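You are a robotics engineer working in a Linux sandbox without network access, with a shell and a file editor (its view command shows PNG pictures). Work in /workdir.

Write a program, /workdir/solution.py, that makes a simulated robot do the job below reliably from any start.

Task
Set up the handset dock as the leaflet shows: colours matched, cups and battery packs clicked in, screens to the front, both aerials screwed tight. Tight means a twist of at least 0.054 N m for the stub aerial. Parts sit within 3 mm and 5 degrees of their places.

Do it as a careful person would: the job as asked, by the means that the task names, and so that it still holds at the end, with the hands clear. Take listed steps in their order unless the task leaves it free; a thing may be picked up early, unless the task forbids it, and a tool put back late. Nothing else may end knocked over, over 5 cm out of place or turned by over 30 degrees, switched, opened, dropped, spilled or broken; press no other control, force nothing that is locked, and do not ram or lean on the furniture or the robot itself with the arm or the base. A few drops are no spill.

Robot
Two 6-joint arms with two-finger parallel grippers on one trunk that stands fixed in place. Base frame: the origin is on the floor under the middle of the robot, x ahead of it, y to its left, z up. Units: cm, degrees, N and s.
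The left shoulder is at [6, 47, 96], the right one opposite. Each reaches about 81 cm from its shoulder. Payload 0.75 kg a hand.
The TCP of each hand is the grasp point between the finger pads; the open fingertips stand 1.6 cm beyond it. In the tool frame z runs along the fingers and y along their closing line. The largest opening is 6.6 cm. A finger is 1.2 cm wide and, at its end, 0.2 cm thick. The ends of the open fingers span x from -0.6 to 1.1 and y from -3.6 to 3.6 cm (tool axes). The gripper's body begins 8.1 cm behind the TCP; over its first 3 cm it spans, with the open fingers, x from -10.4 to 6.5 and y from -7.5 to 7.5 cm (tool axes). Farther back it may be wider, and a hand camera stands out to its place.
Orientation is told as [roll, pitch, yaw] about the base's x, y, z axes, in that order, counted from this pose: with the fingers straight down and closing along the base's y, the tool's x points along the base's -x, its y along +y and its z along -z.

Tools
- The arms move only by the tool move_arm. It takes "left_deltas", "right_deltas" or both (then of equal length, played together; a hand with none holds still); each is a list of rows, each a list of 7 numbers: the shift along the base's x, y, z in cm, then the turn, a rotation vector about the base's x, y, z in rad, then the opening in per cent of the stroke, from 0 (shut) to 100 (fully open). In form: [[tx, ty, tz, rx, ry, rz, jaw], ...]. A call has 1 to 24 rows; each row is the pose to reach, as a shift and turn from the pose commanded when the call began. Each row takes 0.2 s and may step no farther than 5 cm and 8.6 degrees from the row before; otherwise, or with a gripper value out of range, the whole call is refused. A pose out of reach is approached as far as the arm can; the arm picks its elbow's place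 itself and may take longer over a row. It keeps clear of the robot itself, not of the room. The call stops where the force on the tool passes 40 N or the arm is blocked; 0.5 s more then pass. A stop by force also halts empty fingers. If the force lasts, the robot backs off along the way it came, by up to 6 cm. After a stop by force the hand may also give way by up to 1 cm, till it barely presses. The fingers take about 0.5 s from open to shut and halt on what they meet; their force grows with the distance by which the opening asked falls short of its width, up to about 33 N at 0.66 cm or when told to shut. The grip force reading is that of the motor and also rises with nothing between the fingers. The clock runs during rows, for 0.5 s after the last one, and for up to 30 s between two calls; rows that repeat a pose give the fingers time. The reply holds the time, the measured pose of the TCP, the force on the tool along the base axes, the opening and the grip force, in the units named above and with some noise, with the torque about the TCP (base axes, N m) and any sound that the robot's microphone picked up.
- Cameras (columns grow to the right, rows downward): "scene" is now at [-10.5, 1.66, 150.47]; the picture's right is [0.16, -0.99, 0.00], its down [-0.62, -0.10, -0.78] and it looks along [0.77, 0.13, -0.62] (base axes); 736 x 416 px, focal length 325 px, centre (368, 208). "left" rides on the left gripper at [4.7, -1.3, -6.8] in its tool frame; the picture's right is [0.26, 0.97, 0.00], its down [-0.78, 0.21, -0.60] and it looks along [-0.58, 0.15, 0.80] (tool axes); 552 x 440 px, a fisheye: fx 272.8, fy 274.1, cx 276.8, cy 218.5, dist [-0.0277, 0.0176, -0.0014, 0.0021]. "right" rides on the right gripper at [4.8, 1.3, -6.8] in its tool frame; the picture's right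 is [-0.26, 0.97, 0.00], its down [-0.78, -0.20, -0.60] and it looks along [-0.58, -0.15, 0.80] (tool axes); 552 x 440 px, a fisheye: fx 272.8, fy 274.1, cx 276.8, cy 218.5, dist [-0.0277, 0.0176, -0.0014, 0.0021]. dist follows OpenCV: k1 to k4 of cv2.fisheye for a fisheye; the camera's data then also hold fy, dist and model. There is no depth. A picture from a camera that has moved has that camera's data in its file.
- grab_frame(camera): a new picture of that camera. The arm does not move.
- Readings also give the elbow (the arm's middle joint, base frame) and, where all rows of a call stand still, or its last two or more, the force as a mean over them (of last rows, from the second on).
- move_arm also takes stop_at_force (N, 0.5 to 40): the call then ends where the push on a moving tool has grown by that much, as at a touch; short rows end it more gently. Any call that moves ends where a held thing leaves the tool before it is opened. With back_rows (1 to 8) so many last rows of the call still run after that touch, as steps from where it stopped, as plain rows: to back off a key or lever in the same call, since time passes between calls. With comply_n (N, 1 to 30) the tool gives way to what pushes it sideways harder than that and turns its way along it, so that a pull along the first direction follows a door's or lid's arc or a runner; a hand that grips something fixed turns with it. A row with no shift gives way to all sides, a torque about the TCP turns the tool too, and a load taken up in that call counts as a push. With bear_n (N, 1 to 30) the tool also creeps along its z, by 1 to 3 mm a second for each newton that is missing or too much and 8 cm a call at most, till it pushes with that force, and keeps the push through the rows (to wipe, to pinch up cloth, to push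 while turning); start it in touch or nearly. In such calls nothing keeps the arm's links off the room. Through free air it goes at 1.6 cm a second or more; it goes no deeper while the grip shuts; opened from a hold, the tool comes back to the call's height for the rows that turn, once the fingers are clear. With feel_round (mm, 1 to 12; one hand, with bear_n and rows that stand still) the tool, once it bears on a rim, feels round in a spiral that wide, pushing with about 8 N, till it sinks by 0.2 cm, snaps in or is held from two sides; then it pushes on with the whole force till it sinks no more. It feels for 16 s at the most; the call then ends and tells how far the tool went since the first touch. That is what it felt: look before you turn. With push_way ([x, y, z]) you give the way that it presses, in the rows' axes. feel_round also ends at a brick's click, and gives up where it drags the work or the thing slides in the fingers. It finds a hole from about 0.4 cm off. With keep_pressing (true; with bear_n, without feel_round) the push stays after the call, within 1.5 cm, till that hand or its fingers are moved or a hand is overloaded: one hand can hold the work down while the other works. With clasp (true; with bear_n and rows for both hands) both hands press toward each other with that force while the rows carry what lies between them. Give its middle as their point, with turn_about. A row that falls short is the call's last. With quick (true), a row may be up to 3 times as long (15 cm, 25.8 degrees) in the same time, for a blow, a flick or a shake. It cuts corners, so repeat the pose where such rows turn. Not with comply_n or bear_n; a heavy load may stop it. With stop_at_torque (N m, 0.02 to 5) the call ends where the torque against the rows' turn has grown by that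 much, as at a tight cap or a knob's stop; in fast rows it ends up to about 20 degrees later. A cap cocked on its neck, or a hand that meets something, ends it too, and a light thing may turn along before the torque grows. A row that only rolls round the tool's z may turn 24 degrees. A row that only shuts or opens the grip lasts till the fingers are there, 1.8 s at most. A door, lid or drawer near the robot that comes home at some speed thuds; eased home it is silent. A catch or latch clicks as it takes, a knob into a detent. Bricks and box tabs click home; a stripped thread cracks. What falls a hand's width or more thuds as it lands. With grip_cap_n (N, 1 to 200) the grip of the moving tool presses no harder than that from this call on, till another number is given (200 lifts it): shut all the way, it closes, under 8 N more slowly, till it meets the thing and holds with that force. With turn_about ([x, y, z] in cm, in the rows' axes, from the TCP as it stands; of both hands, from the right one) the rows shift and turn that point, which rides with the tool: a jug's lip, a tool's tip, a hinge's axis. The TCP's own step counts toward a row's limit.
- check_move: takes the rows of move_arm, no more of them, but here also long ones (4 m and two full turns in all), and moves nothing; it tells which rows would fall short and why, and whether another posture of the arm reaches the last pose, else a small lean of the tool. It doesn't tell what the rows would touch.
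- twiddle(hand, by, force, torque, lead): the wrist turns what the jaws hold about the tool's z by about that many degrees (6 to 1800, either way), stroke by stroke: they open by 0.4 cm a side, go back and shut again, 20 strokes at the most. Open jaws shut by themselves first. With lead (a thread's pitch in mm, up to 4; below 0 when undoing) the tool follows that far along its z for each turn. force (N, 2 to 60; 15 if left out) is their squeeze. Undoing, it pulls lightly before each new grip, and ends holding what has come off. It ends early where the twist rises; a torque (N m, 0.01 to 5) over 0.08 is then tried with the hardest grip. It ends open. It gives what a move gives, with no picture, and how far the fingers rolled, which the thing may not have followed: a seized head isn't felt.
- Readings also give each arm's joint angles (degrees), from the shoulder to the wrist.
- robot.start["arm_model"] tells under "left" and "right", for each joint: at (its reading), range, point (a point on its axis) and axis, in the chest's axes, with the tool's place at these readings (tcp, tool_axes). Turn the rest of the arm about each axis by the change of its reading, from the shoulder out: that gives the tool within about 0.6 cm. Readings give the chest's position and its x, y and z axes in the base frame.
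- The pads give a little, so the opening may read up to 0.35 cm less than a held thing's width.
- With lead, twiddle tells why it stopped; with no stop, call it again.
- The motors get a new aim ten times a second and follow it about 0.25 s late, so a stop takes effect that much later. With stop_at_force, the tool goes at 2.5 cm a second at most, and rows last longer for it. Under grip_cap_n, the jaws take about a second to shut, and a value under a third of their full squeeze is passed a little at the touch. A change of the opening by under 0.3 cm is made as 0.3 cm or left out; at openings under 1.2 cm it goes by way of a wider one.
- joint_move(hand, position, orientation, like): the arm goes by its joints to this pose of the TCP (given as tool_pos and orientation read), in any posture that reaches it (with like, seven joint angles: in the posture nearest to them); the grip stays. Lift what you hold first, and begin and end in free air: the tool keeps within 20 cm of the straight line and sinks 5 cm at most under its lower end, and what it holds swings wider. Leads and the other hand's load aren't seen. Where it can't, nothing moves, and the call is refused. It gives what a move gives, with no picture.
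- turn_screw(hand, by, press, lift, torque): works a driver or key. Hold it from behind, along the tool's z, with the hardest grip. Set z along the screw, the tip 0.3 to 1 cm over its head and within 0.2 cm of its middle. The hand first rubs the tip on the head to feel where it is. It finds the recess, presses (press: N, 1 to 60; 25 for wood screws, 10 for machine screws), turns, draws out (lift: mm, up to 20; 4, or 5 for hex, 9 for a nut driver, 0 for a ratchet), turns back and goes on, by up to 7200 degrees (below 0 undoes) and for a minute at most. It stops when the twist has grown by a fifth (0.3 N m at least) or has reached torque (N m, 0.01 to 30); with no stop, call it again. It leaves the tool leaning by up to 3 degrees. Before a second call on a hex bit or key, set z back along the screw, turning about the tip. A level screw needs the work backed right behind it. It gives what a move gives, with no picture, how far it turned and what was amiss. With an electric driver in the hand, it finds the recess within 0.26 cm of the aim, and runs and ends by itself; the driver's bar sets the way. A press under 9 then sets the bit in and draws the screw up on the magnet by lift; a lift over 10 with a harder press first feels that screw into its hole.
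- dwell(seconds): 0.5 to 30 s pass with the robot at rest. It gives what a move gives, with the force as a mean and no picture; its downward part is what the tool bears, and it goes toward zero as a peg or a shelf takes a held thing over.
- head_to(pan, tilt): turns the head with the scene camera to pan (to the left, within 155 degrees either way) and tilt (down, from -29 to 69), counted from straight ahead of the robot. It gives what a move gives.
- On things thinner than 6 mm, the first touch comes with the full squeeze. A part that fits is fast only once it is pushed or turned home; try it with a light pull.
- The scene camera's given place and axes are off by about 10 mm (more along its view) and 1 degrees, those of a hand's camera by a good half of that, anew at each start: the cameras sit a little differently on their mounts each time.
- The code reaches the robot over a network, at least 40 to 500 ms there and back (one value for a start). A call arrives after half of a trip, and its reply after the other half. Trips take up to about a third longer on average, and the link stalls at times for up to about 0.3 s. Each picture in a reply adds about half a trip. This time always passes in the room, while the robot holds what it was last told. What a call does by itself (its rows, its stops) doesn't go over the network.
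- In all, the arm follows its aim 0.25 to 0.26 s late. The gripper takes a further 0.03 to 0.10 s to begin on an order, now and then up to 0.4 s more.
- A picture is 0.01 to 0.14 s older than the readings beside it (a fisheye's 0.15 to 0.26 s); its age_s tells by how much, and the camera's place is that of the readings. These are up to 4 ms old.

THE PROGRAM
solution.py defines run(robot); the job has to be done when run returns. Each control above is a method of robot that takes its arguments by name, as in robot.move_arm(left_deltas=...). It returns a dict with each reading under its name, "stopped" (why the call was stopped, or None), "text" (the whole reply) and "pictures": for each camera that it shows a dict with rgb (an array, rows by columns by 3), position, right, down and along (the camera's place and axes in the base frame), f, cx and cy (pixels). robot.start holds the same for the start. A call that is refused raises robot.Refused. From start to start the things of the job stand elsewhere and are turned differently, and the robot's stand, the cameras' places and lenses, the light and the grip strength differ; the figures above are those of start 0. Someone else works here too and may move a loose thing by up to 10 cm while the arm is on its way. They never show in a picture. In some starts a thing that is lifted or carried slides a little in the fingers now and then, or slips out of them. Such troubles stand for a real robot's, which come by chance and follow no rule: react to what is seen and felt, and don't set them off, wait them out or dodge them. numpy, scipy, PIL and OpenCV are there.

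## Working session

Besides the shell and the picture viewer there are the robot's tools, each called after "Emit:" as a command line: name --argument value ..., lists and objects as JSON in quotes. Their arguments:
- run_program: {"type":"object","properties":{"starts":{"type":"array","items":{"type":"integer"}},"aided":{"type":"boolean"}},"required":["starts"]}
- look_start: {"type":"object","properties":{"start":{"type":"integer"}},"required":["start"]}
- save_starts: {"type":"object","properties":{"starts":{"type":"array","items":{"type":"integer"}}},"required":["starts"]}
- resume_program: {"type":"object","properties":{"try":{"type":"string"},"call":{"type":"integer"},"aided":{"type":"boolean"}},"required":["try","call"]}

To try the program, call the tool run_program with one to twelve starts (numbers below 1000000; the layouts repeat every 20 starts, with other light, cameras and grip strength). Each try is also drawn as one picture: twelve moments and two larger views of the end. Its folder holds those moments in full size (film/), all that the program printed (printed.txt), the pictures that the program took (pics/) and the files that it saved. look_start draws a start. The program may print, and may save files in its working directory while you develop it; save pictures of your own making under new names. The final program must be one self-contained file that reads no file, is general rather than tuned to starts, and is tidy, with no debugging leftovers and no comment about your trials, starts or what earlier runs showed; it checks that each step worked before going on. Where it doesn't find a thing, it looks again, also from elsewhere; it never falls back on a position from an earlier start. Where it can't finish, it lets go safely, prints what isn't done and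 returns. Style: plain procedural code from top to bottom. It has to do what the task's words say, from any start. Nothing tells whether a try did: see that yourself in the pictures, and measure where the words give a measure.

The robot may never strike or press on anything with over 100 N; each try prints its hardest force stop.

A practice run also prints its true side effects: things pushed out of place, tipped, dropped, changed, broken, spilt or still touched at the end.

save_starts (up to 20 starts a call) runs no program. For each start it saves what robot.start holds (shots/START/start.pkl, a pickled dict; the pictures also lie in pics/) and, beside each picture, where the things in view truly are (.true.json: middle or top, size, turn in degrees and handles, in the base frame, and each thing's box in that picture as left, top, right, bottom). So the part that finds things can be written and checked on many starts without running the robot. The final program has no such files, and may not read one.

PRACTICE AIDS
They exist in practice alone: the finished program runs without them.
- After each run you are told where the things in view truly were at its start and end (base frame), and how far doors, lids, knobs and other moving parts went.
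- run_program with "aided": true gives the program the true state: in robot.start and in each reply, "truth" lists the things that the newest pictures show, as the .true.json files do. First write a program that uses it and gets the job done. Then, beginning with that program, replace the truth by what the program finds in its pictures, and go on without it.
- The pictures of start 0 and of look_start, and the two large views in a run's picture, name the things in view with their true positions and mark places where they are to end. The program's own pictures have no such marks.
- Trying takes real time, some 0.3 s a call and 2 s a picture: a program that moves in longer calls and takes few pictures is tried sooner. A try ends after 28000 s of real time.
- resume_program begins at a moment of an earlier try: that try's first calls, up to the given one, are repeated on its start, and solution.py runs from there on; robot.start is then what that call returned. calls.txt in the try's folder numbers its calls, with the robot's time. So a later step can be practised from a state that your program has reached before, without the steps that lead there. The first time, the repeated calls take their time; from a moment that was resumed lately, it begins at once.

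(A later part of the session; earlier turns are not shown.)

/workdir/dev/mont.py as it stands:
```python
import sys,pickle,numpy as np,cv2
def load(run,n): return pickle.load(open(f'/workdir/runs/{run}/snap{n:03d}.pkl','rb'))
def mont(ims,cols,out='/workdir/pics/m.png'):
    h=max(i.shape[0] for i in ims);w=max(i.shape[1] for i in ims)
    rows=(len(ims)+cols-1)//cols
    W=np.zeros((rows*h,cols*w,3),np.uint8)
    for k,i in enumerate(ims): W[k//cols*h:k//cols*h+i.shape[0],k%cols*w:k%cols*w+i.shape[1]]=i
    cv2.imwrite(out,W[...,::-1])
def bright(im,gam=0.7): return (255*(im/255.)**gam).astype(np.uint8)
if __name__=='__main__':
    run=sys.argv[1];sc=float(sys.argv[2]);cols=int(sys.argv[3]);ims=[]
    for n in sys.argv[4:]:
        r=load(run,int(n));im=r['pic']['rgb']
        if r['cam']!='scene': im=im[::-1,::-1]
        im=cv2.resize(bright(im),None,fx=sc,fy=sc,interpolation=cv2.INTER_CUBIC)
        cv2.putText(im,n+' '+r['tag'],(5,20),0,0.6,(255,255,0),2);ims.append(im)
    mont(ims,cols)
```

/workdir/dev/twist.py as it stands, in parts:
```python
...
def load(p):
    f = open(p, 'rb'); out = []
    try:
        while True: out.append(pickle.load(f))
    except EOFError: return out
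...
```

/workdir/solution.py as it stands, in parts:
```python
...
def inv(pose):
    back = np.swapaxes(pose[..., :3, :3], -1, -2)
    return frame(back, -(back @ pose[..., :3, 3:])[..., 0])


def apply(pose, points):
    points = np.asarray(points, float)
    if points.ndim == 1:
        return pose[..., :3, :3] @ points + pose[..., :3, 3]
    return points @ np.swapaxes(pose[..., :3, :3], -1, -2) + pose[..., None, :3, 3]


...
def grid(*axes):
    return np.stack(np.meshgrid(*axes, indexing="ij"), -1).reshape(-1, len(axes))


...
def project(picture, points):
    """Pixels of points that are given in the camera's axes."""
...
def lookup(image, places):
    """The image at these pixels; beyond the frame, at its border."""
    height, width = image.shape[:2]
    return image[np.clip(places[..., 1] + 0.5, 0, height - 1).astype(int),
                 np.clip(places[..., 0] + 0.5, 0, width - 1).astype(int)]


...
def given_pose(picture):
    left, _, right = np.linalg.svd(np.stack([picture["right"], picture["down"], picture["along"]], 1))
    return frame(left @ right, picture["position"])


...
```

View /tmp/v.png

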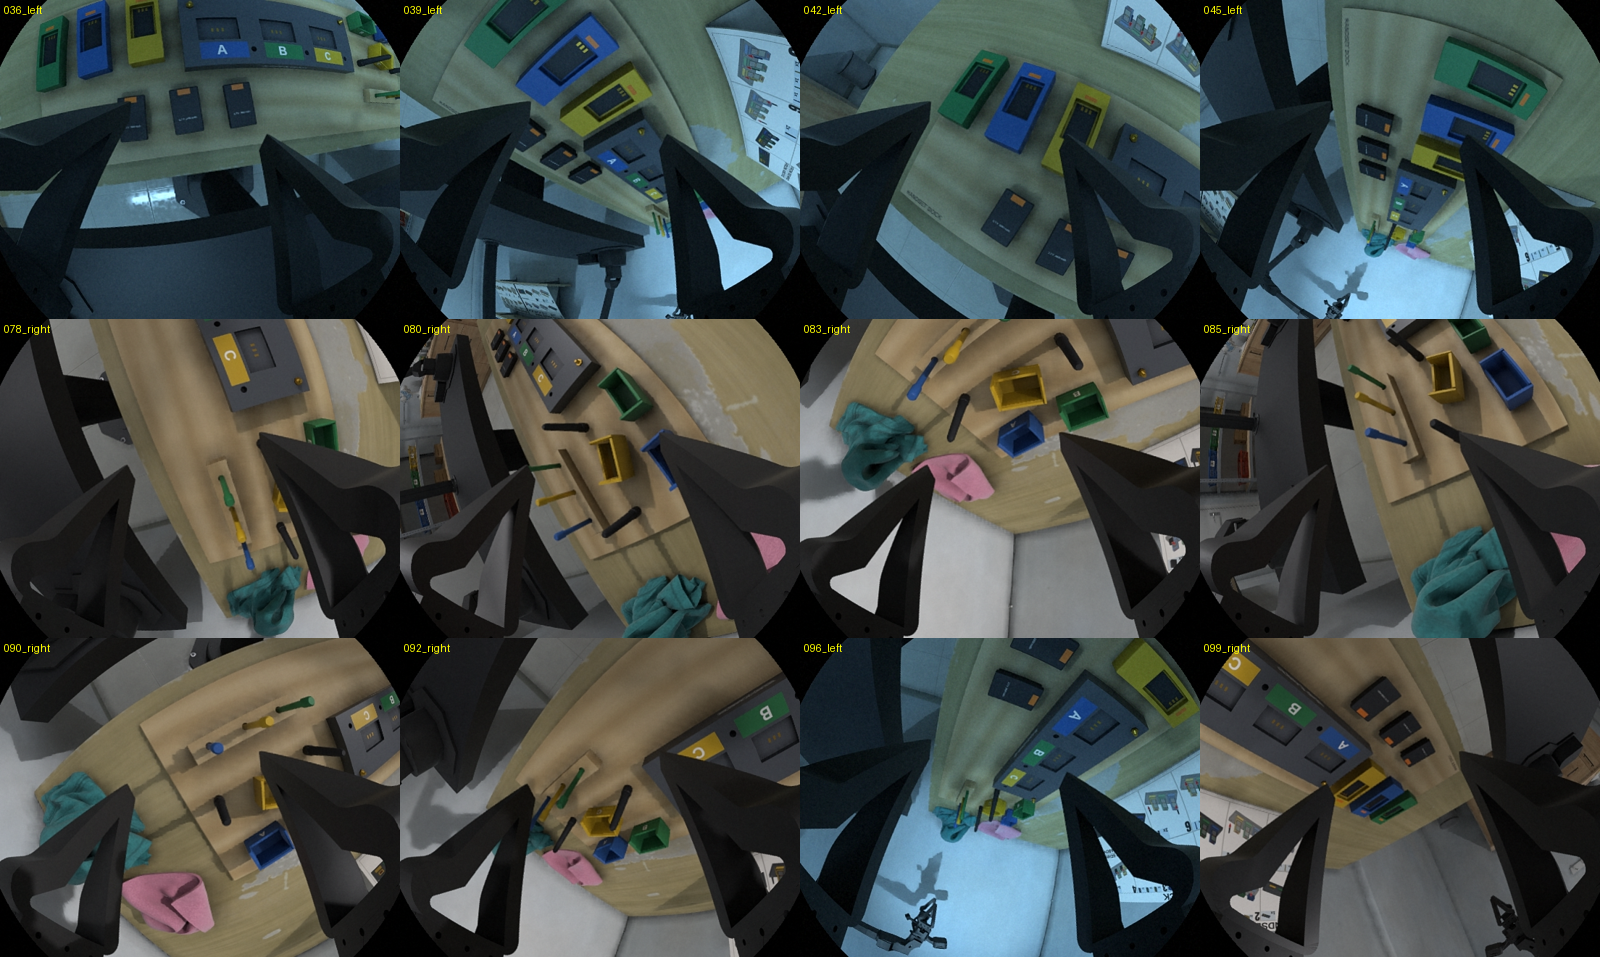

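```bash
cd /workdir && ls shots | tr '\n' ' '; ls shots/$(ls shots | head -1) shots/$(ls shots | head -1)/pics; df -h /workdir | tail -1; ls runs | wc -l; cat dev/off.py
```

```text
0 1 10 11 12 13 14 15 16 17 18 19 2 3 4 5 6 7 8 9 shots/0:
pics
start.pkl

shots/0/pics:
000_left.json
000_left.png
000_left.true.json
000_right.json
000_right.png
000_right.true.json
000_scene.json
000_scene.png
000_scene.true.json
/dev/vda        252G  9.1G   73G  12% /
154
"""offline access to a run: from off import *; use(run); pic(n)"""
import sys,os,json,pickle,glob,types
sys.path.insert(0,'/workdir');os.makedirs("/tmp/off%d"%os.getpid(),exist_ok=True);os.chdir("/tmp/off%d"%os.getpid())
import solution as S
from solution import *
from mont import mont
R={}
def stream(p):
    f=open(p,'rb');out=[]
    while True:
        try: out.append(pickle.load(f))
        except EOFError: return out
def use(run):
    d=glob.glob(f'/workdir/runs/{run}*' if '_' in run else f'/workdir/runs/*_start{run}');d=sorted(d)[-1]
    R.clear();R.update(d=d,states=dict(stream(d+'/states.pkl')))
    files=sorted((int(os.path.basename(f).split('_')[0]),f) for f in glob.glob(d+'/pics/*.png'));files=[f for f in files if f[0]>0]
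    ids=sorted(R['states']);R['files']=dict(zip(ids[::-1],files[::-1]));R['ids']=ids
    THINGS.clear();add_kit();open('log.txt','w')
    for f in('states.pkl','fits.pkl'): open(f,'w')
def setstate(s):
    ARM.update({h:{'down':Z,**a} for h,a in s['ARM'].items()});LINK.update(s['link']);LINK['reading']=s['reading']
    for n,t in s['things'].items(): THINGS[n].update(t)
def state(n): setstate(R['states'][n])
def pic(n):
    state(n);f=R['files'][n][1];p=json.load(open(f[:-4]+'.json'));cam=f[:-4].split('_')[-1]
    p=p.get('camera',p) if isinstance(p.get('camera'),dict) else p
    p={k:(np.array(v) if isinstance(v,list) else v) for k,v in p.items()};p['rgb']=cv2.imread(f)[...,::-1]
    LINK['robot']=types.SimpleNamespace(grab_frame=lambda camera:{'pictures':{camera:p}})
    DEV['calls']=n-1
    return grab(cam) if cam=='scene' else look(cam)
def show(p,things=None,cam=None,sc=2,mask=True,crop=None):
    im=(255*(p['rgb']/255.)**0.7).astype(np.uint8)
    if mask:
        e=cv2.morphologyEx(p['hidden'],cv2.MORPH_GRADIENT,np.ones((2,2)))>0;im[e]=(0,255,255)
    im=cv2.resize(im,None,fx=sc,fy=sc,interpolation=cv2.INTER_CUBIC);sc_=present_scene();allp=[]
    for t in things if things is not None else [t for t in placed() if t['kind']!='ground']:
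        E=visible_edges(p,p['pose'] if cam is None else cam,sc_,t)
        if not len(E['points']): continue
        o,r,w=edge_response(p,E,3);met=(r*(np.abs(o)<.8)).max(1)>.4;allp.append(E['places'])
        for q,m,ww in zip(E['places'],met,w):
            x,y=np.round((q+.5)*sc-.5).astype(int);im[y:y+1+(sc>2),x:x+1+(sc>2)]=(255,255,255) if m else (255,0,0) if ww>.5 else (255,0,255)
    if crop and allp:
        c=((np.vstack(allp).min(0)+np.vstack(allp).max(0))/2*sc).astype(int);x0=int(np.clip(c[0]-crop//2,0,im.shape[1]-crop));y0=int(np.clip(c[1]-crop//2,0,im.shape[0]-crop));im=im[y0:y0+crop,x0:x0+crop]
    im=im[::-1,::-1].copy() if 'dist' in p else im
    cv2.putText(im,str(p['id']),(5,20),0,0.6,(255,255,0),2);return im
def fitrec(k):
    if 'fits' not in R: R['fits']={f['n']:f for f in stream(R['d']+'/fits.pkl')}
    f=R['fits'][k];ps=[]
    for (i,_),pose in f['pics']: p=pic(i);p['pose']=pose;ps.append(p)
    setstate(f['state']);n=len(f['names']);cams=[moved(p['pose'],s,p['pose'][:3,3]) for p,s in zip(ps,f['steps'][n:])]
    return f,ps,cams
def showfit(k,sc=2,crop=None,every=False):
    f,ps,cams=fitrec(k);return [show(p,None if every else [THINGS[n] for n in f['names']],c,sc,crop=crop) for p,c in zip(ps,cams)]
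if __name__=='__main__':
    use(sys.argv[1]);sc,cols,crop=float(sys.argv[2]),int(sys.argv[3]),int(sys.argv[4]);ims=[]
    for a in sys.argv[5:]: ims+=showfit(int(a[1:]),sc,crop) if a[0]=='f' else [show(pic(int(a)),sc=sc,crop=crop)]
    mont(ims,cols)
```

Emit:
save_starts --starts '[413,500,501,502,503,504,505,506,507,508,509,510,511,512,513,514,515,516,517,518]'

```text
shots/413: start.pkl, pics/000_scene.true.json, pics/000_right.true.json, pics/000_left.true.json
shots/500: start.pkl, pics/000_scene.true.json, pics/000_right.true.json, pics/000_left.true.json
shots/501: start.pkl, pics/000_scene.true.json, pics/000_right.true.json, pics/000_left.true.json
shots/502: start.pkl, pics/000_scene.true.json, pics/000_right.true.json, pics/000_left.true.json
shots/503: start.pkl, pics/000_scene.true.json, pics/000_right.true.json, pics/000_left.true.json
shots/504: start.pkl, pics/000_scene.true.json, pics/000_right.true.json, pics/000_left.true.json
shots/505: start.pkl, pics/000_scene.true.json, pics/000_right.true.json, pics/000_left.true.json
shots/506: start.pkl, pics/000_scene.true.json, pics/000_right.true.json, pics/000_left.true.json
shots/507: start.pkl, pics/000_scene.true.json, pics/000_right.true.json, pics/000_left.true.json
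shots/508: start.pkl, pics/000_scene.true.json, pics/000_right.true.json, pics/000_left.true.json
shots/509: start.pkl, pics/000_scene.true.json, pics/000_right.true.json, pics/000_left.true.json
shots/510: start.pkl, pics/000_scene.true.json, pics/000_right.true.json, pics/000_left.true.json
shots/511: start.pkl, pics/000_scene.true.json, pics/000_right.true.json, pics/000_left.true.json
shots/512: start.pkl, pics/000_scene.true.json, pics/000_right.true.json, pics/000_left.true.json
shots/513: start.pkl, pics/000_scene.true.json, pics/000_right.true.json, pics/000_left.true.json
shots/514: start.pkl, pics/000_scene.true.json, pics/000_right.true.json, pics/000_left.true.json
shots/515: start.pkl, pics/000_scene.true.json, pics/000_right.true.json, pics/000_left.true.json
shots/516: start.pkl, pics/000_scene.true.json, pics/000_right.true.json, pics/000_left.true.json
shots/517: start.pkl, pics/000_scene.true.json, pics/000_right.true.json, pics/000_left.true.json
shots/518: start.pkl, pics/000_scene.true.json, pics/000_right.true.json, pics/000_left.true.json
```

```bash
cd /workdir && cat > dev/cast.py <<'E'
import sys,glob,json,os,numpy as np,cv2
sys.path.insert(0,'/workdir')
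from solution import project,given_pose,apply,inv,grid,lookup
# board middle per layout
B={}
for s in range(20):
    t=json.load(open(f'/workdir/shots/{s}/pics/000_scene.true.json'))
    t=t if isinstance(t,list) else t.get('things',t)
    for cam in ('scene','left','right'):
        t=json.load(open(f'/workdir/shots/{s}/pics/000_{cam}.true.json'))
        t=t if isinstance(t,list) else t['things']
        for x in t:
            if x['name']=='dock board': B[s]=np.array(x['centre'])
rows=[];seen=set()
for d in glob.glob('/workdir/shots/*')+glob.glob('/workdir/runs/*'):
    s=int(os.path.basename(d).split('start')[-1].split('_')[0])
    if s in seen or not os.path.exists(d+'/pics/000_left.png'): continue
    seen.add(s)
    for cam in ('scene','left','right'):
        p=json.load(open(f'{d}/pics/000_{cam}.json')); p=p.get('camera',p) if isinstance(p.get('camera'),dict) else p
        rgb=cv2.imread(f'{d}/pics/000_{cam}.png')[...,::-1].astype(np.float32)
        pts=B[s%20]+grid(np.arange(-13,14,1.),np.arange(-40,41,1.),[0.])*[1,1,0]; pts[:,2]=75.6
        q=project(p,apply(inv(given_pose(p)),pts)); ok=(q[:,0]>30)&(q[:,0]<rgb.shape[1]-30)&(q[:,1]>4)&(q[:,1]<(rgb.shape[0] if cam=='scene' else 260))
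        if ok.sum()<100: continue
        bl=cv2.GaussianBlur(rgb,(0,0),1.5)
        v=lookup(bl,q[ok]); m=v.mean(1); k=(m>np.percentile(m,60))&(m<np.percentile(m,90))
        w=np.median(v[k],0); nz=1.48*np.median(np.abs(lookup(rgb-bl,q[ok])[k]))
        l=np.log((w+10)/(np.array([128,115,87])+10))
        rows.append((s,cam,w,l.mean(),l-l.mean(),nz))
print(len(seen),'starts')
for name,key in (('cast',lambda r:-np.ptp(r[4])),('dark',lambda r:r[3]),('bright',lambda r:-r[3]),('noise',lambda r:-r[5]/r[2].mean())):
    print(name)
    for r in sorted(rows,key=key)[:14 if name=='cast' else 6]: print('  ',r[0],r[1],r[2].round(),round(r[3],2),r[4].round(2),'ptp %.2f'%np.ptp(r[4]),'noise %.1f'%r[5])
E
python3 dev/cast.py
```

```text
113 starts
cast
   413 left [80. 99. 88.] -0.18 [-0.24  0.05  0.2 ] ptp 0.44 noise 2.4
   302 scene [118.  81.  50.] -0.29 [ 0.22 -0.02 -0.19] ptp 0.41 noise 3.9
   218 scene [128.  98.  64.] -0.14 [ 0.14 -0.   -0.13] ptp 0.27 noise 3.4
   7 left [77. 76. 67.] -0.36 [-0.11 -0.02  0.13] ptp 0.24 noise 2.6
   208 scene [110.  87.  57.] -0.25 [ 0.12 -0.   -0.12] ptp 0.23 noise 2.7
   218 left [127. 101.  67.] -0.12 [ 0.11  0.   -0.11] ptp 0.23 noise 1.3
   153 right [125. 102.  67.] -0.12 [ 0.1   0.01 -0.11] ptp 0.22 noise 0.9
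   503 left [136. 107.  73.] -0.05 [ 0.11 -0.01 -0.1 ] ptp 0.21 noise 1.5
   15 scene [141. 113.  78.] -0.01 [ 0.1  -0.01 -0.09] ptp 0.19 noise 3.3
   300 scene [139. 111.  76.] -0.02 [ 0.1  -0.01 -0.09] ptp 0.19 noise 4.0
   304 right [137. 112.  75.] -0.03 [ 0.09  0.   -0.1 ] ptp 0.19 noise 2.3
   309 right [106.  86.  57.] -0.27 [ 0.09  0.   -0.1 ] ptp 0.19 noise 2.0
   303 right [141. 116.  77.] -0.0 [ 0.09  0.01 -0.1 ] ptp 0.19 noise 2.4
   201 scene [109. 115.  91.] -0.04 [-0.11  0.03  0.08] ptp 0.19 noise 2.8
dark
   205 right [67. 54. 36.] -0.67 [ 0.09 -0.01 -0.08] ptp 0.17 noise 0.9
   413 scene [73. 64. 47.] -0.52 [ 0.01 -0.   -0.01] ptp 0.01 noise 3.1
   229 left [69. 64. 51.] -0.51 [-0.04 -0.01  0.05] ptp 0.10 noise 1.6
   223 left [81. 66. 45.] -0.49 [ 0.08 -0.   -0.08] ptp 0.15 noise 1.3
   2007 left [74. 67. 53.] -0.47 [-0.02 -0.02  0.04] ptp 0.07 noise 1.8
   16 scene [76. 68. 52.] -0.46 [-0.01 -0.01  0.01] ptp 0.02 noise 2.4
bright
   516 right [169. 144. 103.] 0.21 [ 0.05  0.   -0.06] ptp 0.11 noise 1.5
   207 right [165. 144. 102.] 0.2 [ 0.04  0.01 -0.05] ptp 0.09 noise 1.7
   16 right [158. 130.  97.] 0.14 [ 0.06 -0.02 -0.04] ptp 0.10 noise 2.0
   153 left [151. 130.  90.] 0.1 [ 0.06  0.01 -0.07] ptp 0.12 noise 1.5
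   7 right [155. 127.  88.] 0.09 [ 0.09  0.   -0.09] ptp 0.17 noise 2.3
   215 right [140. 125.  97.] 0.09 [-0.   -0.01  0.01] ptp 0.02 noise 2.0
noise
   500 scene [97. 83. 60.] -0.29 [ 0.04  0.   -0.04] ptp 0.08 noise 4.3
   413 scene [73. 64. 47.] -0.52 [ 0.01 -0.   -0.01] ptp 0.01 noise 3.1
   1000 left [77. 75. 61.] -0.39 [-0.08 -0.    0.08] ptp 0.16 noise 3.5
   1000 scene [113.  96.  68.] -0.17 [ 0.05  0.01 -0.06] ptp 0.11 noise 4.4
   302 scene [118.  81.  50.] -0.29 [ 0.22 -0.02 -0.19] ptp 0.41 noise 3.9
   149 scene [89. 77. 56.] -0.36 [ 0.03 -0.   -0.03] ptp 0.06 noise 3.3
```

```bash
cd /workdir && ls src dev keep && wc -l src/* solution.py && cat dev/mk.sh
```

```text
dev:
aer.py
aer2.py
arm0.py
back.py
base.py
cast.py
cl.py
creep.py
crop.py
crops.py
cupgrasp.py
dk.py
drag2.py
dry.py
dry2.py
dry3.py
dry4.py
e1.py
e2.py
e3.py
e4.py
ed.py
fit1.py
flips.py
fnd.py
ids.py
kin.py
l.sh
last.py
lean.py
lg.sh
lib1.py
lint.py
mk.sh
mont.py
off.py
on.py
on2.py
pic.py
pin.py
pin2.py
pin3.py
plot.py
rep.py
sag.py
servo.py
servo2.py
servo3.py
shapefit.py
shapes0.py
slid.py
slips.py
sm.py
srch.py
step.py
step2.py
stiff.py
stiff2.py
stops.py
strokes.py
sty.py
sty2.py
sty3.py
sup.py
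surv.py
t1.py
tint.py
tru.py
tw2.py
twist.py
up.py
vis0.py
vis1.py
wrap.py
x1.py
x2.py
x3.py
x4.py
x5.py
z.py

keep:
ba.py
cal.pkl
cal.py
cams2.pkl
f2.pkl
f2.py
final_038.py
src_b029
src_b032
src_b034
src_b036
src_b037
src_b038
src_ctx10
src_ctx11
src_ctx13
src_ctx4
src_ctx5
src_ctx6
src_ctx7
src_ctx8
src_ctx9

src:
a_base.py
b_shapes.py
c_vision.py
d_motion.py
dev.py
e_a_plan.py
e_b_handle.py
e_bb_seat.py
e_c_job.py
x_drag.py
x_stress.py
   163 src/a_base.py
   228 src/b_shapes.py
   487 src/c_vision.py
   431 src/d_motion.py
   123 src/dev.py
   169 src/e_a_plan.py
   343 src/e_b_handle.py
   227 src/e_bb_seat.py
   365 src/e_c_job.py
    19 src/x_drag.py
    68 src/x_stress.py
  2369 solution.py
  4992 total
# usage: mk.sh [job file] ; "final" strips the DEV lines
cd /workdir/src
if [ "$1" = final ]; then cat a_base.py b_shapes.py c_vision.py d_motion.py e_*.py | grep -v '# DEV$' > ../solution.py
else cat a_base.py dev.py b_shapes.py c_vision.py d_motion.py e_*.py $1 > ../solution.py; fi
cd ..; python3 -c "import solution" && wc -l solution.py
```

```bash
cd /workdir && cat src/c_vision.py
```

```text
# ---------------------------------------------------------------- pictures

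def project(picture, points):
    """Pixels of points that are given in the camera's axes."""
    x, y, z = points[..., 0], points[..., 1], points[..., 2]
    if "dist" in picture:
        k1, k2, k3, k4 = picture["dist"]
        off_axis = np.hypot(x, y) + 1e-9
        angle = np.minimum(np.arctan2(off_axis, z), 1.7)
        square = angle * angle
        scale = angle * (1 + square * (k1 + square * (k2 + square * (k3 + square * k4)))) / off_axis
    else:
        scale = 1 / np.maximum(z, 1e-3)
    return np.stack([picture["f"] * scale * x + picture["cx"],
                     picture.get("fy", picture["f"]) * scale * y + picture["cy"]], -1)


def pixels(picture, points):
    return project(picture, apply(inv(picture["pose"]), points))


def lookup(image, places):
    """The image at these pixels; beyond the frame, at its border."""
    height, width = image.shape[:2]
    return image[np.clip(places[..., 1] + 0.5, 0, height - 1).astype(int),
                 np.clip(places[..., 0] + 0.5, 0, width - 1).astype(int)]


def paint_hull(image, places, value, grow=0):
    hull = cv2.convexHull(np.clip(places, -2000, 2000).round().astype(np.int32))
    cv2.fillConvexPoly(image, hull, value)
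    if grow:
        cv2.polylines(image, [hull], True, value, 2 * grow + 1)


def given_pose(picture):
    left, _, right = np.linalg.svd(np.stack([picture["right"], picture["down"], picture["along"]], 1))
    return frame(left @ right, picture["position"])


def grab(camera):
    picture = dict(LINK["robot"].grab_frame(camera=camera)["pictures"][camera])
    picture["log"] = cv2.GaussianBlur(np.log(np.asarray(picture["rgb"], np.float32) + 10), (0, 0), 0.6)
    picture["hidden"] = np.ones(picture["log"].shape[:2], np.uint8)
    picture["hidden"][4:-4, 4:-4] = 0
    picture["pose"] = given_pose(picture)
    dev_picture(camera, picture)  # DEV
    return picture


def look(hand):
    """A picture from the hand's camera, with its true pose and with what the robot hides marked."""
    picture, arm = grab(hand), ARM[hand]
    joints = solve_joints(inv(SHOULDER[hand]) @ picture["pose"] @ inv(arm["given_mount"]), True)
    picture.update(hand=hand, joints=joints, pose=tool(hand, joints) @ arm["mount"])
    hidden = picture["hidden"]
    rows, columns = np.indices(hidden.shape)
    hidden[np.hypot(columns - picture["cx"], rows - picture["cy"]) > 276] = 1
    heights = np.linspace(FINGER[0, 0], FINGER[-1, 0], 16)
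    half, inner, outer = (np.interp(-heights, -FINGER[:, 0], FINGER[:, k]) for k in (1, 2, 3))
    for side in (-1, 1):
        rings = np.stack([np.c_[PAD[0] + edge * half, side * (opening(hand) / 2 + face), heights]
                          for edge in (-1, 0, 1) for face in (inner, outer)], 1)
        rings = project(picture, apply(inv(arm["mount"]), rings))
        for k in range(len(rings) - 1):
            paint_hull(hidden, rings[k:k + 2].reshape(-1, 2), 1, 4)
    other = other_hand(hand)
    centres, radii = arm_spheres(other, sensed(other)[None], opening(other))
    for point, radius in zip(apply(inv(picture["pose"]), centres[0]), radii):
        if point[2] > radius:
            place = project(picture, point).round().astype(int)
            cv2.circle(hidden, tuple(place.tolist()), int(1.2 * picture["f"] * (radius + 0.7) / norm(point)), 1, -1)
    return picture


def tints(picture):
    """For each pixel, its number in TINTS; the board's wood tells the light and the colour cast."""
    if "tints" not in picture:
        places = pixels(picture, grid(np.arange(-17, 11, 1.0), np.arange(-42, 43, 1.0), [0.0]))
        places = places[lookup(picture["hidden"], places) == 0]
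        seen = lookup(picture["log"], places) - np.log(np.array(PAINT["wood"]) + 10)
        seen = seen[np.ptp(seen, axis=1) < 0.35]
        if len(seen) > 30:
            LINK["light"] = np.median(seen[seen.mean(1) >= np.percentile(seen.mean(1), 60)], 0)
        red, green, blue = np.moveaxis(picture["log"] - LINK.get("light", 0), -1, 0)
        picture["tints"] = np.select(
            [(blue - red > 0.4) & (blue - green > 0.18), (green - red > 0.25) & (green - blue > 0.12),
             (red - green > 0.29) & (green - blue > 0.18), green - blue > 0.5,
             (red + green + blue < 3 * np.log(72)) & (green - blue < 0.22)],
            [TINTS.index(name) for name in ("blue", "green", "orange", "yellow", "black")], 0).astype(np.uint8)
    return picture["tints"]


# ---------------------------------------------------------------- what the things should look like

def cast_at(thing, eye, rays):
    """Which rays (in the thing's axes) meet it, how far away, and on which of its planes."""
    inverse = 1 / np.where(np.abs(rays) < 1e-9, 1e-9, rays)
    first, second = ((thing["middle"] + side * thing["half"] - eye) * inverse for side in (-1, 1))
    index = np.flatnonzero(np.maximum(np.minimum(first, second).max(1), 0) <= np.maximum(first, second).min(1))
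    planes, owner = thing["planes"], thing["owner"]
    slope = planes[:, :3] @ rays[index].T + 1e-12
    depth = -(planes @ np.r_[eye, 1])[:, None] / slope
    entering, starts = np.where(slope < 0, depth, -np.inf), np.flatnonzero(np.diff(owner, prepend=-1))
    near, far = np.maximum.reduceat(entering, starts), np.minimum.reduceat(np.where(slope < 0, np.inf, depth), starts)
    near[(near > far) | (near < 0)] = np.inf
    hit = np.isfinite(near.min(0))
    return index[hit], near.min(0)[hit], np.where(owner[:, None] == near.argmin(0), entering, -np.inf).argmax(0)[hit]


def cast(scene, eye, rays):
    """What each ray meets first in a scene, which is a list of things with their poses."""
    count = len(rays)
    seen = dict(depth=np.full(count, 1e3), paint=np.full((count, 3), 4.9), tint=np.zeros(count, int),
                normal=np.zeros((count, 3)), name=np.full(count, "", object))
    for thing, pose in scene:
        index, depth, plane = cast_at(thing, (eye - pose[:3, 3]) @ pose[:3, :3], rays @ pose[:3, :3])
        nearer = depth < seen["depth"][index]
        index, solid = index[nearer], thing["owner"][plane[nearer]]
        seen["depth"][index], seen["normal"][index] = depth[nearer], thing["planes"][plane[nearer], :3] @ pose[:3, :3].T
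        seen["paint"][index], seen["tint"][index] = thing["paint"][solid], thing["tint"][solid]
        seen["name"][index] = thing["name"]
    return seen


def present_scene():
    return [(thing, where(thing)) for thing in placed()]


def visible_edges(picture, camera, scene, thing):
    """The points of the thing's outline that should show as edges, with the change of colour across each."""
    pose, eye, into_camera = where(thing), camera[:3, 3], inv(camera)
    points, along, first, second = np.split(thing["outline"], 4, axis=1)
    facing = [((apply(inv(pose), eye) - points) * normal).sum(1) > 0 for normal in (first, second)]
    is_crease = facing[0] & facing[1] & ((first * second).sum(1) < 0.6)
    points, along = apply(pose, points), along @ pose[:3, :3].T
    across = np.cross(along, unit(points - eye))
    keep = (is_crease | (facing[0] != facing[1])) & (norm(across) > 0.12)
    keep &= lookup(picture["hidden"], project(picture, apply(into_camera, points))) == 0
    points, along, across, length = points[keep], along[keep], unit(across[keep]), norm(across[keep])
    distance = norm(points - eye)
    step = np.maximum(0.05, 0.0025 * distance)
    one, two = (cast(scene, eye, unit(points - eye + side * step[:, None] * across)) for side in (1, -1))
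    keep = (distance - np.minimum(one["depth"], two["depth"])) * (length if thing["is_rod"] else 1) < 0.12 + 5 * step
    keep &= (one["name"] == thing["name"]) | (two["name"] == thing["name"])
    colour = one["paint"] - two["paint"]
    shade = np.log((1.63 + np.maximum(one["normal"][:, 2], -0.4)) / (1.63 + np.maximum(two["normal"][:, 2], -0.4)))
    keep &= ((np.abs(colour).max(1) > 0.05) | (norm(one["normal"] - two["normal"]) > 0.9)
             | ((np.abs(one["depth"] - two["depth"]) > 0.5) & (np.abs(shade) > 0.1)))
    points, along, across = points[keep], along[keep], across[keep]
    places, is_foot = project(picture, apply(into_camera, points)), (thing["name"] == "dock") & (points[:, 2] < 0.1)
    normal = unit(project(picture, apply(into_camera, points + 0.01 * along)) - places)[:, ::-1] * [-1, 1]
    scale = ((project(picture, apply(into_camera, points + 0.01 * across)) - places) * normal).sum(1)[:, None] / 0.01
    return dict(points=points, places=places, normal=normal * np.sign(scale), rate=across * np.abs(scale),
                colour=colour[keep], shade=shade[keep], length=np.minimum(2.5 * length[keep], 1),
                is_dim=(np.maximum(one["paint"], two["paint"])[keep].max(1) < np.log(85)) | is_foot)


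def edge_response(picture, edges, reach):
    """How well the picture shows each expected edge at offsets across it, and how much each edge counts."""
    offsets = np.arange(-reach - 2, reach + 2.1, 0.5)
    line = edges["places"][:, None] + offsets[:, None] * edges["normal"][:, None]
    profile = 0
    for aside in (-1.5, 0, 1.5):
        places = (line + aside * edges["normal"][:, None, ::-1] * [-1, 1]).astype(np.float32)
        profile = profile + cv2.remap(picture["log"], places, None, cv2.INTER_LINEAR,
                                      borderMode=cv2.BORDER_REPLICATE) / 3
    change, broad_change = profile[:, 6:-2] - profile[:, 2:-6], profile[:, 8:] - profile[:, :-8]
    hue = edges["colour"] - edges["colour"].mean(1, keepdims=True)
    light, vivid = edges["colour"].mean(1) + edges["shade"], norm(hue) > 0.3
    trust = np.where(np.abs(light) > 0.25, light, 0) * np.where(vivid, 0.3, 1)
    response = (broad_change * hue[:, None]).sum(2) + trust[:, None] * change.mean(2)
    response /= np.maximum(np.where(edges["is_dim"], 0.3, 0.7) * (norm(hue) ** 2 + trust * light), 1e-3)[:, None]
    plain = (norm(hue) < 0.15) & (trust == 0)
    response[plain] = np.abs(change[plain].mean(2)) / 0.25
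    weight = np.where(vivid, 1, np.clip(np.abs(light), 0.3, 1) * np.where(plain, 0.5, 1))
    return offsets[4:-4], np.maximum(response, 0), weight * edges["length"]


def likeliest_edge(offsets, response, expected, blur):
    """The offset of the best edge near the expected one, and how sure it is."""
    left, middle, right = response[:, :-2], response[:, 1:-1], response[:, 2:]
    score = ((middle >= left) & (middle > right)) * np.minimum(middle, 1) ** 1.5
    score = score * np.exp(-0.5 * ((offsets[1:-1] - expected[:, None]) / blur) ** 2)
    best = np.arange(len(score)), score.argmax(1)
    fine = 0.5 * (left[best] - right[best]) / np.minimum(left[best] - 2 * middle[best] + right[best], -1e-6)
    return offsets[1:-1][best[1]] + 0.5 * np.clip(fine, -1, 1), score[best] ** 2 / (score.sum(1) + 0.05)


def leeway(place, angle, axes=np.eye(3), pivot=np.zeros(3)):
    """The weights that hold a pose to its place (cm) and turn (degrees) along these axes, at a pivot off its middle."""
    lever = np.eye(6)
    lever[:3, 3:] = np.cross(np.eye(3), pivot).T
    blocks = (axes / (np.ones(3) * spread) ** 2 @ axes.T for spread in (place, np.radians(angle)))
    return lever.T @ block_diag(*blocks) @ lever


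FIXED = leeway(1e-3, 1e-2)
SLIDING = leeway([0.7, 0.7, 0.03], [0.2, 0.2, 8])
LOOSE = leeway(0.5, 6)
DOCK_LEEWAY = leeway([0.2, 0.2, 0.01], [0.05, 0.05, 1])
CAMERA_LEEWAY = leeway(0.13, 0.18)


def fit(pictures, thing, weights, blur, camera_weights=CAMERA_LEEWAY):
    """Moves the thing, within its leeway, till its edges and those of its cups lie on those of the pictures.

    It gets "shown", how many of its edges between two colours were looked for, "support", the share of them
    that was found, and a "credit" for all edges found less those missed.
    Returns the cameras' poses, which give way a little too.
    """
    members = [thing] + [rider for rider in riders(thing) if rider["kind"] == "cup"]
    poses = np.array([where(thing)] + [picture["pose"] for picture in pictures])
    pivots = np.vstack([centre(thing), poses[1:, :3, 3]])
    prior = block_diag(weights, *[camera_weights] * len(pictures))
    steps, cameras = np.zeros((len(poses), 6)), poses[1:]
    thing.update(support=0, shown=0, credit=0)
    for width in np.r_[np.geomspace(blur, 1, 1 + int(np.ceil(np.log(blur) / 0.6))), 1]:
        scene, found = present_scene(), []
        for k, j in grid(np.arange(len(pictures)), np.arange(len(members))):
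            edges = visible_edges(pictures[k], cameras[k], scene, members[j])
            if len(edges["points"]):
                slopes = np.zeros((len(edges["points"]), len(poses), 6))
                for index, sign in ((0, 1), (k + 1, -1)):
                    levers = edges["points"] - pivots[index]
                    slopes[:, index] = sign * np.c_[edges["rate"], np.cross(levers, edges["rate"])]
                offsets, response, weight = edge_response(pictures[k], edges, int(2 * width + 2))
                found.append((slopes.reshape(len(weight), -1), response, weight,
                              norm(edges["rate"]), norm(edges["colour"]) > 0.05, edges["length"]))
        if not found:
            break
        slopes, response, weight, scale, painted, length = (np.concatenate(column) for column in zip(*found))
        change = np.zeros(steps.size)
        for _ in range(3):
            target, sure = likeliest_edge(offsets, response, slopes @ change, width)
            weighted = slopes.T * weight * sure / (2 * width) ** 2
            change = np.linalg.solve(weighted @ slopes + prior, weighted @ target - prior @ steps.ravel())
        steps += change.reshape(-1, 6)
        is_close = np.abs(offsets - (slopes @ change)[:, None]) < np.maximum(0.8, 0.05 * scale)[:, None]
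        met = (response * is_close).max(1) > 0.4
        count = weight ** 2 * painted
        thing.update(shown=count.sum(), support=count @ met / (count.sum() + 3),
                     credit=count @ (met - 0.45) + (0.9 * length * ~painted) @ (met - 0.3))
        fitted, *cameras = moved(poses, steps, pivots)
        set_pose(thing, fitted)
    dev_fit(pictures, [(thing, weights)], poses, steps)  # DEV
    return cameras


def colour_match(pictures, thing):
    """The share of the thing's visible surface that has the colour it should have."""
    points = apply(where(thing), thing["middle"] + thing["half"] * RANDOM.uniform(-1, 1, (800, 3)))
    scene, right, looked_at = present_scene(), 0, 0
    for picture in pictures:
        eye, places = picture["pose"][:3, 3], pixels(picture, points)
        seen = cast(scene, eye, unit(points - eye))
        visible = (seen["name"] == thing["name"]) & (seen["tint"] > 0) & (lookup(picture["hidden"], places) == 0)
        right += (visible & (lookup(tints(picture), places) == seen["tint"])).sum()
        looked_at += visible.sum()
    return right / (looked_at + 10)


# ---------------------------------------------------------------- searching pictures

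def climb(score, poses, spread, point, rounds=5, brood=250):
    """The best pose that random steps of shrinking size, turning about a point of the pose, lead to."""
    for k in range(rounds):
        best = poses[np.argsort(-score(poses))[:8]]
        parents = best[RANDOM.integers(len(best), size=brood)]
        steps = RANDOM.normal(size=(brood, 6)) * spread * 0.1 ** (k / rounds)
        poses = np.concatenate([best, moved(parents, steps, apply(parents, point))])
    scores = score(poses)
    return poses[scores.argmax()], scores.max()


def dock_likeness(picture, views):
    """For poses of the dock in the camera's axes, how well its colours and the wood about it match the picture."""
    if "pattern" not in LINK:
        on_labels = np.add.outer(list(BAYS.values()), [-3.2, -1.8, 1.0, 2.3]).ravel()
        points = np.r_[grid(np.arange(-9, 9.1, 2.0), np.arange(-19.25, 20, 3.5), [DOCK_TOP]),
                       grid([-4.4, -3.0], on_labels, [DOCK_TOP])]
        scene = [(THINGS[name], np.eye(4)) for name in ("board", "dock")]
        LINK["pattern"] = points, cast(scene, 1e2 * Z, unit(points - 1e2 * Z))["paint"]
    points, paint = LINK["pattern"]
    if "soft" not in picture:
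        picture["soft"] = cv2.GaussianBlur(picture["log"], (0, 0), 1.5)
    places = project(picture, apply(views, points))
    shown = (lookup(picture["hidden"], places) == 0)[..., None]
    count = shown.sum(1, keepdims=True) + 1e-6
    seen, due = ((colours - (colours * shown).sum(1, keepdims=True) / count) * shown
                 for colours in (lookup(picture["soft"], places), paint))
    seen, due = (colours - 0.6 * colours.mean(2, keepdims=True) for colours in (seen, due))
    match = (seen * due).sum((1, 2)) / np.sqrt((seen ** 2).sum((1, 2)) * (due ** 2).sum((1, 2)) + 1e-6)
    return match * np.minimum(count.ravel() / len(points) * 2, 1)


def evidence(picture, thing):
    """An image that is 1 where the thing's colour shows unexplained, -1 where it can't be, and 0 where unknown."""
    own = tints(picture) == thing["tint"][0]
    covered, dark, explained = np.zeros((3,) + own.shape, np.uint8)
    for other, pose in present_scene():
        if other["kind"] != "ground" and other is not thing:
            for low, high, tint in zip(other["low"], other["high"], other["tint"]):
                places = pixels(picture, apply(pose, grid(*np.linspace(low, high, 3).T)))
                paint_hull(covered, places, 1)
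                if other["kind"] == "fixture":
                    paint_hull(dark, places, 1)
                if tint == thing["tint"][0]:
                    paint_hull(explained, places, 1, 2)
    may_be_label = np.isin(tints(picture), thing["tint"][thing["tint"] > 0])
    image = np.where(own, 1.0 - explained, np.where(may_be_label, 0, 0.7 * covered - 1))
    if thing["tint"][0] == TINTS.index("black"):
        image *= 1 - own * (0.3 * covered + 0.4 * dark)
    return (image * (1 - picture["hidden"])).astype(np.float32)


def silhouette_score(thing, pictures, images, poses):
    """The evidence inside the thing's outline less that close around it, summed over the pictures."""
    inner = thing["half"] * ([0.45, 0.45, 1] if thing["is_rod"] else 1)
    points, areas, is_outer = [], [], []
    for outer, k, side in grid([0, 1], np.arange(3), [-1, 1]):
        half = inner + outer * np.clip(0.7 * inner, 0.6, 1.2)
        counts = np.clip(np.ceil(half * 1.3), 2, 6).astype(int)
        face = grid(*[[side] if j == k else (2 * np.arange(n) + 1) / n - 1 for j, n in enumerate(counts)]) * half
        is_screen = thing["kind"] == "handset" and (outer, k, side) == (0, 0, -1)
        points.append(face + thing["middle"])
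        areas.append(np.tile(side * np.eye(3)[k] * half.prod() / half[k] / len(face) * (not is_screen), (len(face), 1)))
        is_outer += [outer == 1] * len(face)
    points, areas, is_outer = np.vstack(points), np.vstack(areas), np.array(is_outer)
    total = np.zeros(len(poses))
    for picture, image in zip(pictures, images):
        views = inv(picture["pose"]) @ poses
        eyes = inv(views)[:, :3, 3] - thing["middle"]
        seen = lookup(image, project(picture, apply(views, points)))
        seen = np.where(is_outer, -0.6 * np.maximum(seen, 0), seen + 0.6 * np.maximum(seen, 0))
        total += (np.maximum(unit(eyes) @ areas.T, 0) * seen).sum(1) * np.minimum(35 / norm(eyes), 1) ** 2
    return total / (norm(areas[~is_outer]).sum() / 4)


def rest_leeway(thing, pose):
    """How a thing that rests in about this pose can be off it."""
    if thing["kind"] == "stylus" and thing["on"] == "dock":
        return leeway(0.03, 1, pivot=-3.7 * Z)
    if thing["kind"] == "stylus" and pose[2, 2] > 0.7:
        return leeway([0.2, 0.2, 0.1], [12, 12, 1], pivot=-3.7 * pose[:3, 2])
    is_leaning = 0.1 < abs(pose[2, 2]) < 0.7 if thing["is_rod"] else np.abs(pose[2, :3]).max() < 0.997
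    if is_leaning or apply(pose, corners(thing))[:, 2].min() > 1:
        return LOOSE
    return leeway([0.7, 0.7, 0.2], [2, 2, 8]) if thing["is_rod"] and pose[2, 2] < 0.7 else SLIDING


def is_confirmed(thing, least=0.5):
    return thing["support"] > least and thing["shown"] > 15


def is_refuted(thing):
    return thing["support"] < 0.35 and thing["shown"] > 15 and thing["credit"] < 0


def track(picture, thing, weights, spread=2.0):
    """Fits a thing that should lie within its leeway, or so many times that; if held, it may have slid down.

    Returns whether it was found there, or None if too little of it is in view to tell.
    A thing that isn't in the hand also corrects the arm's model for the posture of this, the hand's newest picture.
    """
    arm, expected = ARM[picture["hand"]], where(thing)
    is_held, is_dock = rides_on(thing, picture["hand"]), thing["name"] == "dock"

    def fit_from(pose, handicap):
        set_pose(thing, pose)
        camera = fit([picture], thing, weights, 8, FIXED if is_held or "pinned" in picture else CAMERA_LEEWAY)[0]
        state = {key: thing[key] for key in ("at", "support", "shown", "credit")}
        return thing["credit"] - handicap * thing["shown"], state, camera
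    results = [fit_from(expected, 0)]
    if thing["shown"] <= 15:
        set_pose(thing, expected)
        return None
    if thing["support"] < 0.75:
        set_pose(thing, expected)
        steps = spread * RANDOM.multivariate_normal(np.zeros(6), np.linalg.inv(weights), 1500)
        poses = moved(expected, steps, centre(thing))
        if is_dock:
            poses[0] = climb(lambda poses: dock_likeness(picture, inv(picture["pose"]) @ poses),
                             poses, [1, 1, 0, 0, 0, 0.05], np.zeros(3))[0]
        else:
            poses = poses[np.argsort(-silhouette_score(thing, [picture], [evidence(picture, thing)], poses))]
        results += [fit_from(pose, 0.2 if is_held else 0.05) for pose in poses[:4]]
        for slide in np.arange(0.6, 4.5, 0.6) if is_held else ():
            results.append(fit_from(shift(*slide * tool(picture["hand"])[:3, :3] @ arm["down"]) @ expected, 0.2))
    _, best, camera = max(results, key=lambda result: result[0])
    thing.update(best)
    is_as_taken = is_held and best is results[0][1]
    is_plain = is_dock or thing["support"] > (0.55 if is_as_taken else 0.8)
    if not is_confirmed(thing, 0.35 if is_as_taken else 0.5) or not (is_plain or colour_match([picture], thing) > 0.5):
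        set_pose(thing, expected)
        return False
    if not is_held:
        arm["base"] = camera @ inv(links(picture["joints"] + arm["offset"])[2] @ arm["mount"])
        picture.update(pose=camera, pinned=True)
    return True


def rough_guesses(thing, pictures, images, low, high, height=0):
    """The likeliest poses and their merits, by outline alone, of the thing resting so high within these bounds."""
    score = partial(silhouette_score, thing, pictures, images)
    spacing, is_handset = 0.4 if thing["is_rod"] else 0.8, thing["kind"] == "handset"
    places = grid(np.arange(low[0], high[0], spacing), np.arange(low[1], high[1], spacing), [0.0])
    guesses = []
    for up in [up for up, _ in RESTS[thing["kind"]] if up.sum() > 0 or (is_handset and up[0] < 0)]:
        middles = places + np.outer(ground_height(places) + height + abs(up @ thing["half"]), Z)
        seen = np.array([lookup(image, pixels(picture, middles)) for picture, image in zip(pictures, images)])
        votes = seen.sum(0) + 1.3 * RANDOM.random(len(places))
        if is_handset or height:
            chart = seen.sum(0).reshape(len(np.unique(places[:, 0])), -1)
            votes = np.maximum(votes, 0) + cv2.dilate(chart, np.ones((9, 9))).ravel()
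        likely = places[np.argsort(-votes)[:min(450, (votes > 1.31).sum() + 1)]]
        yaws = [0] if thing["is_rod"] and up[2] else np.arange(0, 360 if is_handset and not up[0] else 180, 15)
        poses = lifted(resting(thing, up, (likely[:, None] + np.outer(yaws, Z)).reshape(-1, 3)), height)
        scores, lean = score(poses), 0.15 * (thing["kind"] == "stylus" and up[2])
        for _ in range(3):
            if len(poses):
                near = norm(apply(poses, thing["middle"]) - apply(poses[scores.argmax()], thing["middle"])) < 4
                seeds = poses[near][np.argsort(-scores[near])[:8]]
                spread = [0.6, 0.6, 0, lean, lean, 0.12]
                guesses.append(climb(score, seeds, spread, thing["middle"], 5, 300 if lean else 80))
                poses, scores = poses[~near], scores[~near]
    return sorted(guesses, key=lambda guess: -guess[1])


def fitted_flips(thing, pose, pictures):
    """Fits the thing each way round that has this outline. Returns the poses that hold up, each after its credit."""
    results = []
    flips = [np.eye(4), turn(X, 180)] + ([] if thing["is_rod"] else [turn(Y, 180), turn(Z, 180)])
    poses = lifted(pose, -overhang(thing, pose)) @ shift(*thing["middle"]) @ flips @ shift(*-thing["middle"])
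    for flipped in [*poses, *[lifted(low, overhang(thing, low)) for low in poses if overhang(thing, low) > 0.3]]:
        if thing["is_rod"] and flipped[2, 2] < -0.7:
            continue
        set_pose(thing, flipped)
        weights = rest_leeway(thing, flipped)
        fit(pictures, thing, weights, 4)
        match = colour_match(pictures, thing)
        is_as_before = thing["last_seen"] is not None and norm(between(thing["last_seen"], flipped)[3:]) < 1
        dev_note("   guess", thing["name"], centre(thing), where(thing)[2, :3], thing["support"], thing["shown"], match, thing["credit"] * match ** 2)  # DEV
        has_room = thing["kind"] in ("stylus", "handset") or thing_room(thing, where(thing)[None], 1)[0] > -1.2
        if is_confirmed(thing, 0.62 if weights is LOOSE else 0.5) and match > 0.45 and thing["credit"] > 0 and has_room:
            bonus = 1.3 if is_as_before and not thing["is_doubtful"] else 1
            results.append((thing["credit"] * match ** 2 * bonus, where(thing)))
    return results


def search(thing, pictures, low=BOARD_LOW, high=BOARD_HIGH, may_lean=False):
    """Looks for the thing within these bounds, resting in any way or, if need be, lying or leaning on another.

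    Returns 0 if it wasn't found, and else up to 1, by how much better its pose fits than one that is turned over.
    """
    thing.update(on=None, at=None)
    images = [evidence(picture, thing) for picture in pictures]
    heights = [0, HANDSET_THICKNESS] if may_lean and thing["kind"] != "handset" else [0]
    guesses = sum((rough_guesses(thing, pictures, images, low, high, height) for height in heights), [])
    results, first_merit = [], 0
    for pose, merit in sorted(guesses, key=lambda guess: -guess[1])[:6]:
        middle = apply(pose, thing["middle"])
        dev_note("   rough", middle, pose[2, :3], merit)  # DEV
        is_elsewhere = results and norm(middle - apply(results[0][1], thing["middle"])) > 4
        if merit < max(0.2, 0.6 * first_merit) or is_elsewhere:
            continue
        views = [picture for picture, image in zip(pictures, images)
                 if silhouette_score(thing, [picture], [image], pose[None]) > 0.1]
        views = sorted(views, key=lambda picture: norm(picture["pose"][:3, 3] - middle))[:4]
        if len(views) > 1:
            results += fitted_flips(thing, pose, views)
            for _ in range(2 * may_lean):
                spread = [1, 1, 1.5, 0.35, 0.35, 0.25]
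                leaning, _ = climb(partial(silhouette_score, thing, pictures, images),
                                   pose[None], spread, thing["middle"], 10, 400)
                results += [(0.8 * credit, fitted) for credit, fitted in fitted_flips(thing, leaning, views)]
            results = [result for result in results if apply(result[1], thing["middle"])[0] > low[0] - 2]
            results.sort(key=lambda result: -result[0])
            first_merit = max(first_merit, merit * bool(results))
    thing["at"] = results[0][1] if results else None
    if not results:
        return 0
    axes = slice(2, 3) if thing["is_rod"] else slice(3)
    rivals = [credit for credit, pose in results if norm((pose - thing["at"])[:3, axes].T).max() > 0.7]
    return max(1 - max(rivals, default=0) / results[0][0], 0.01)
```

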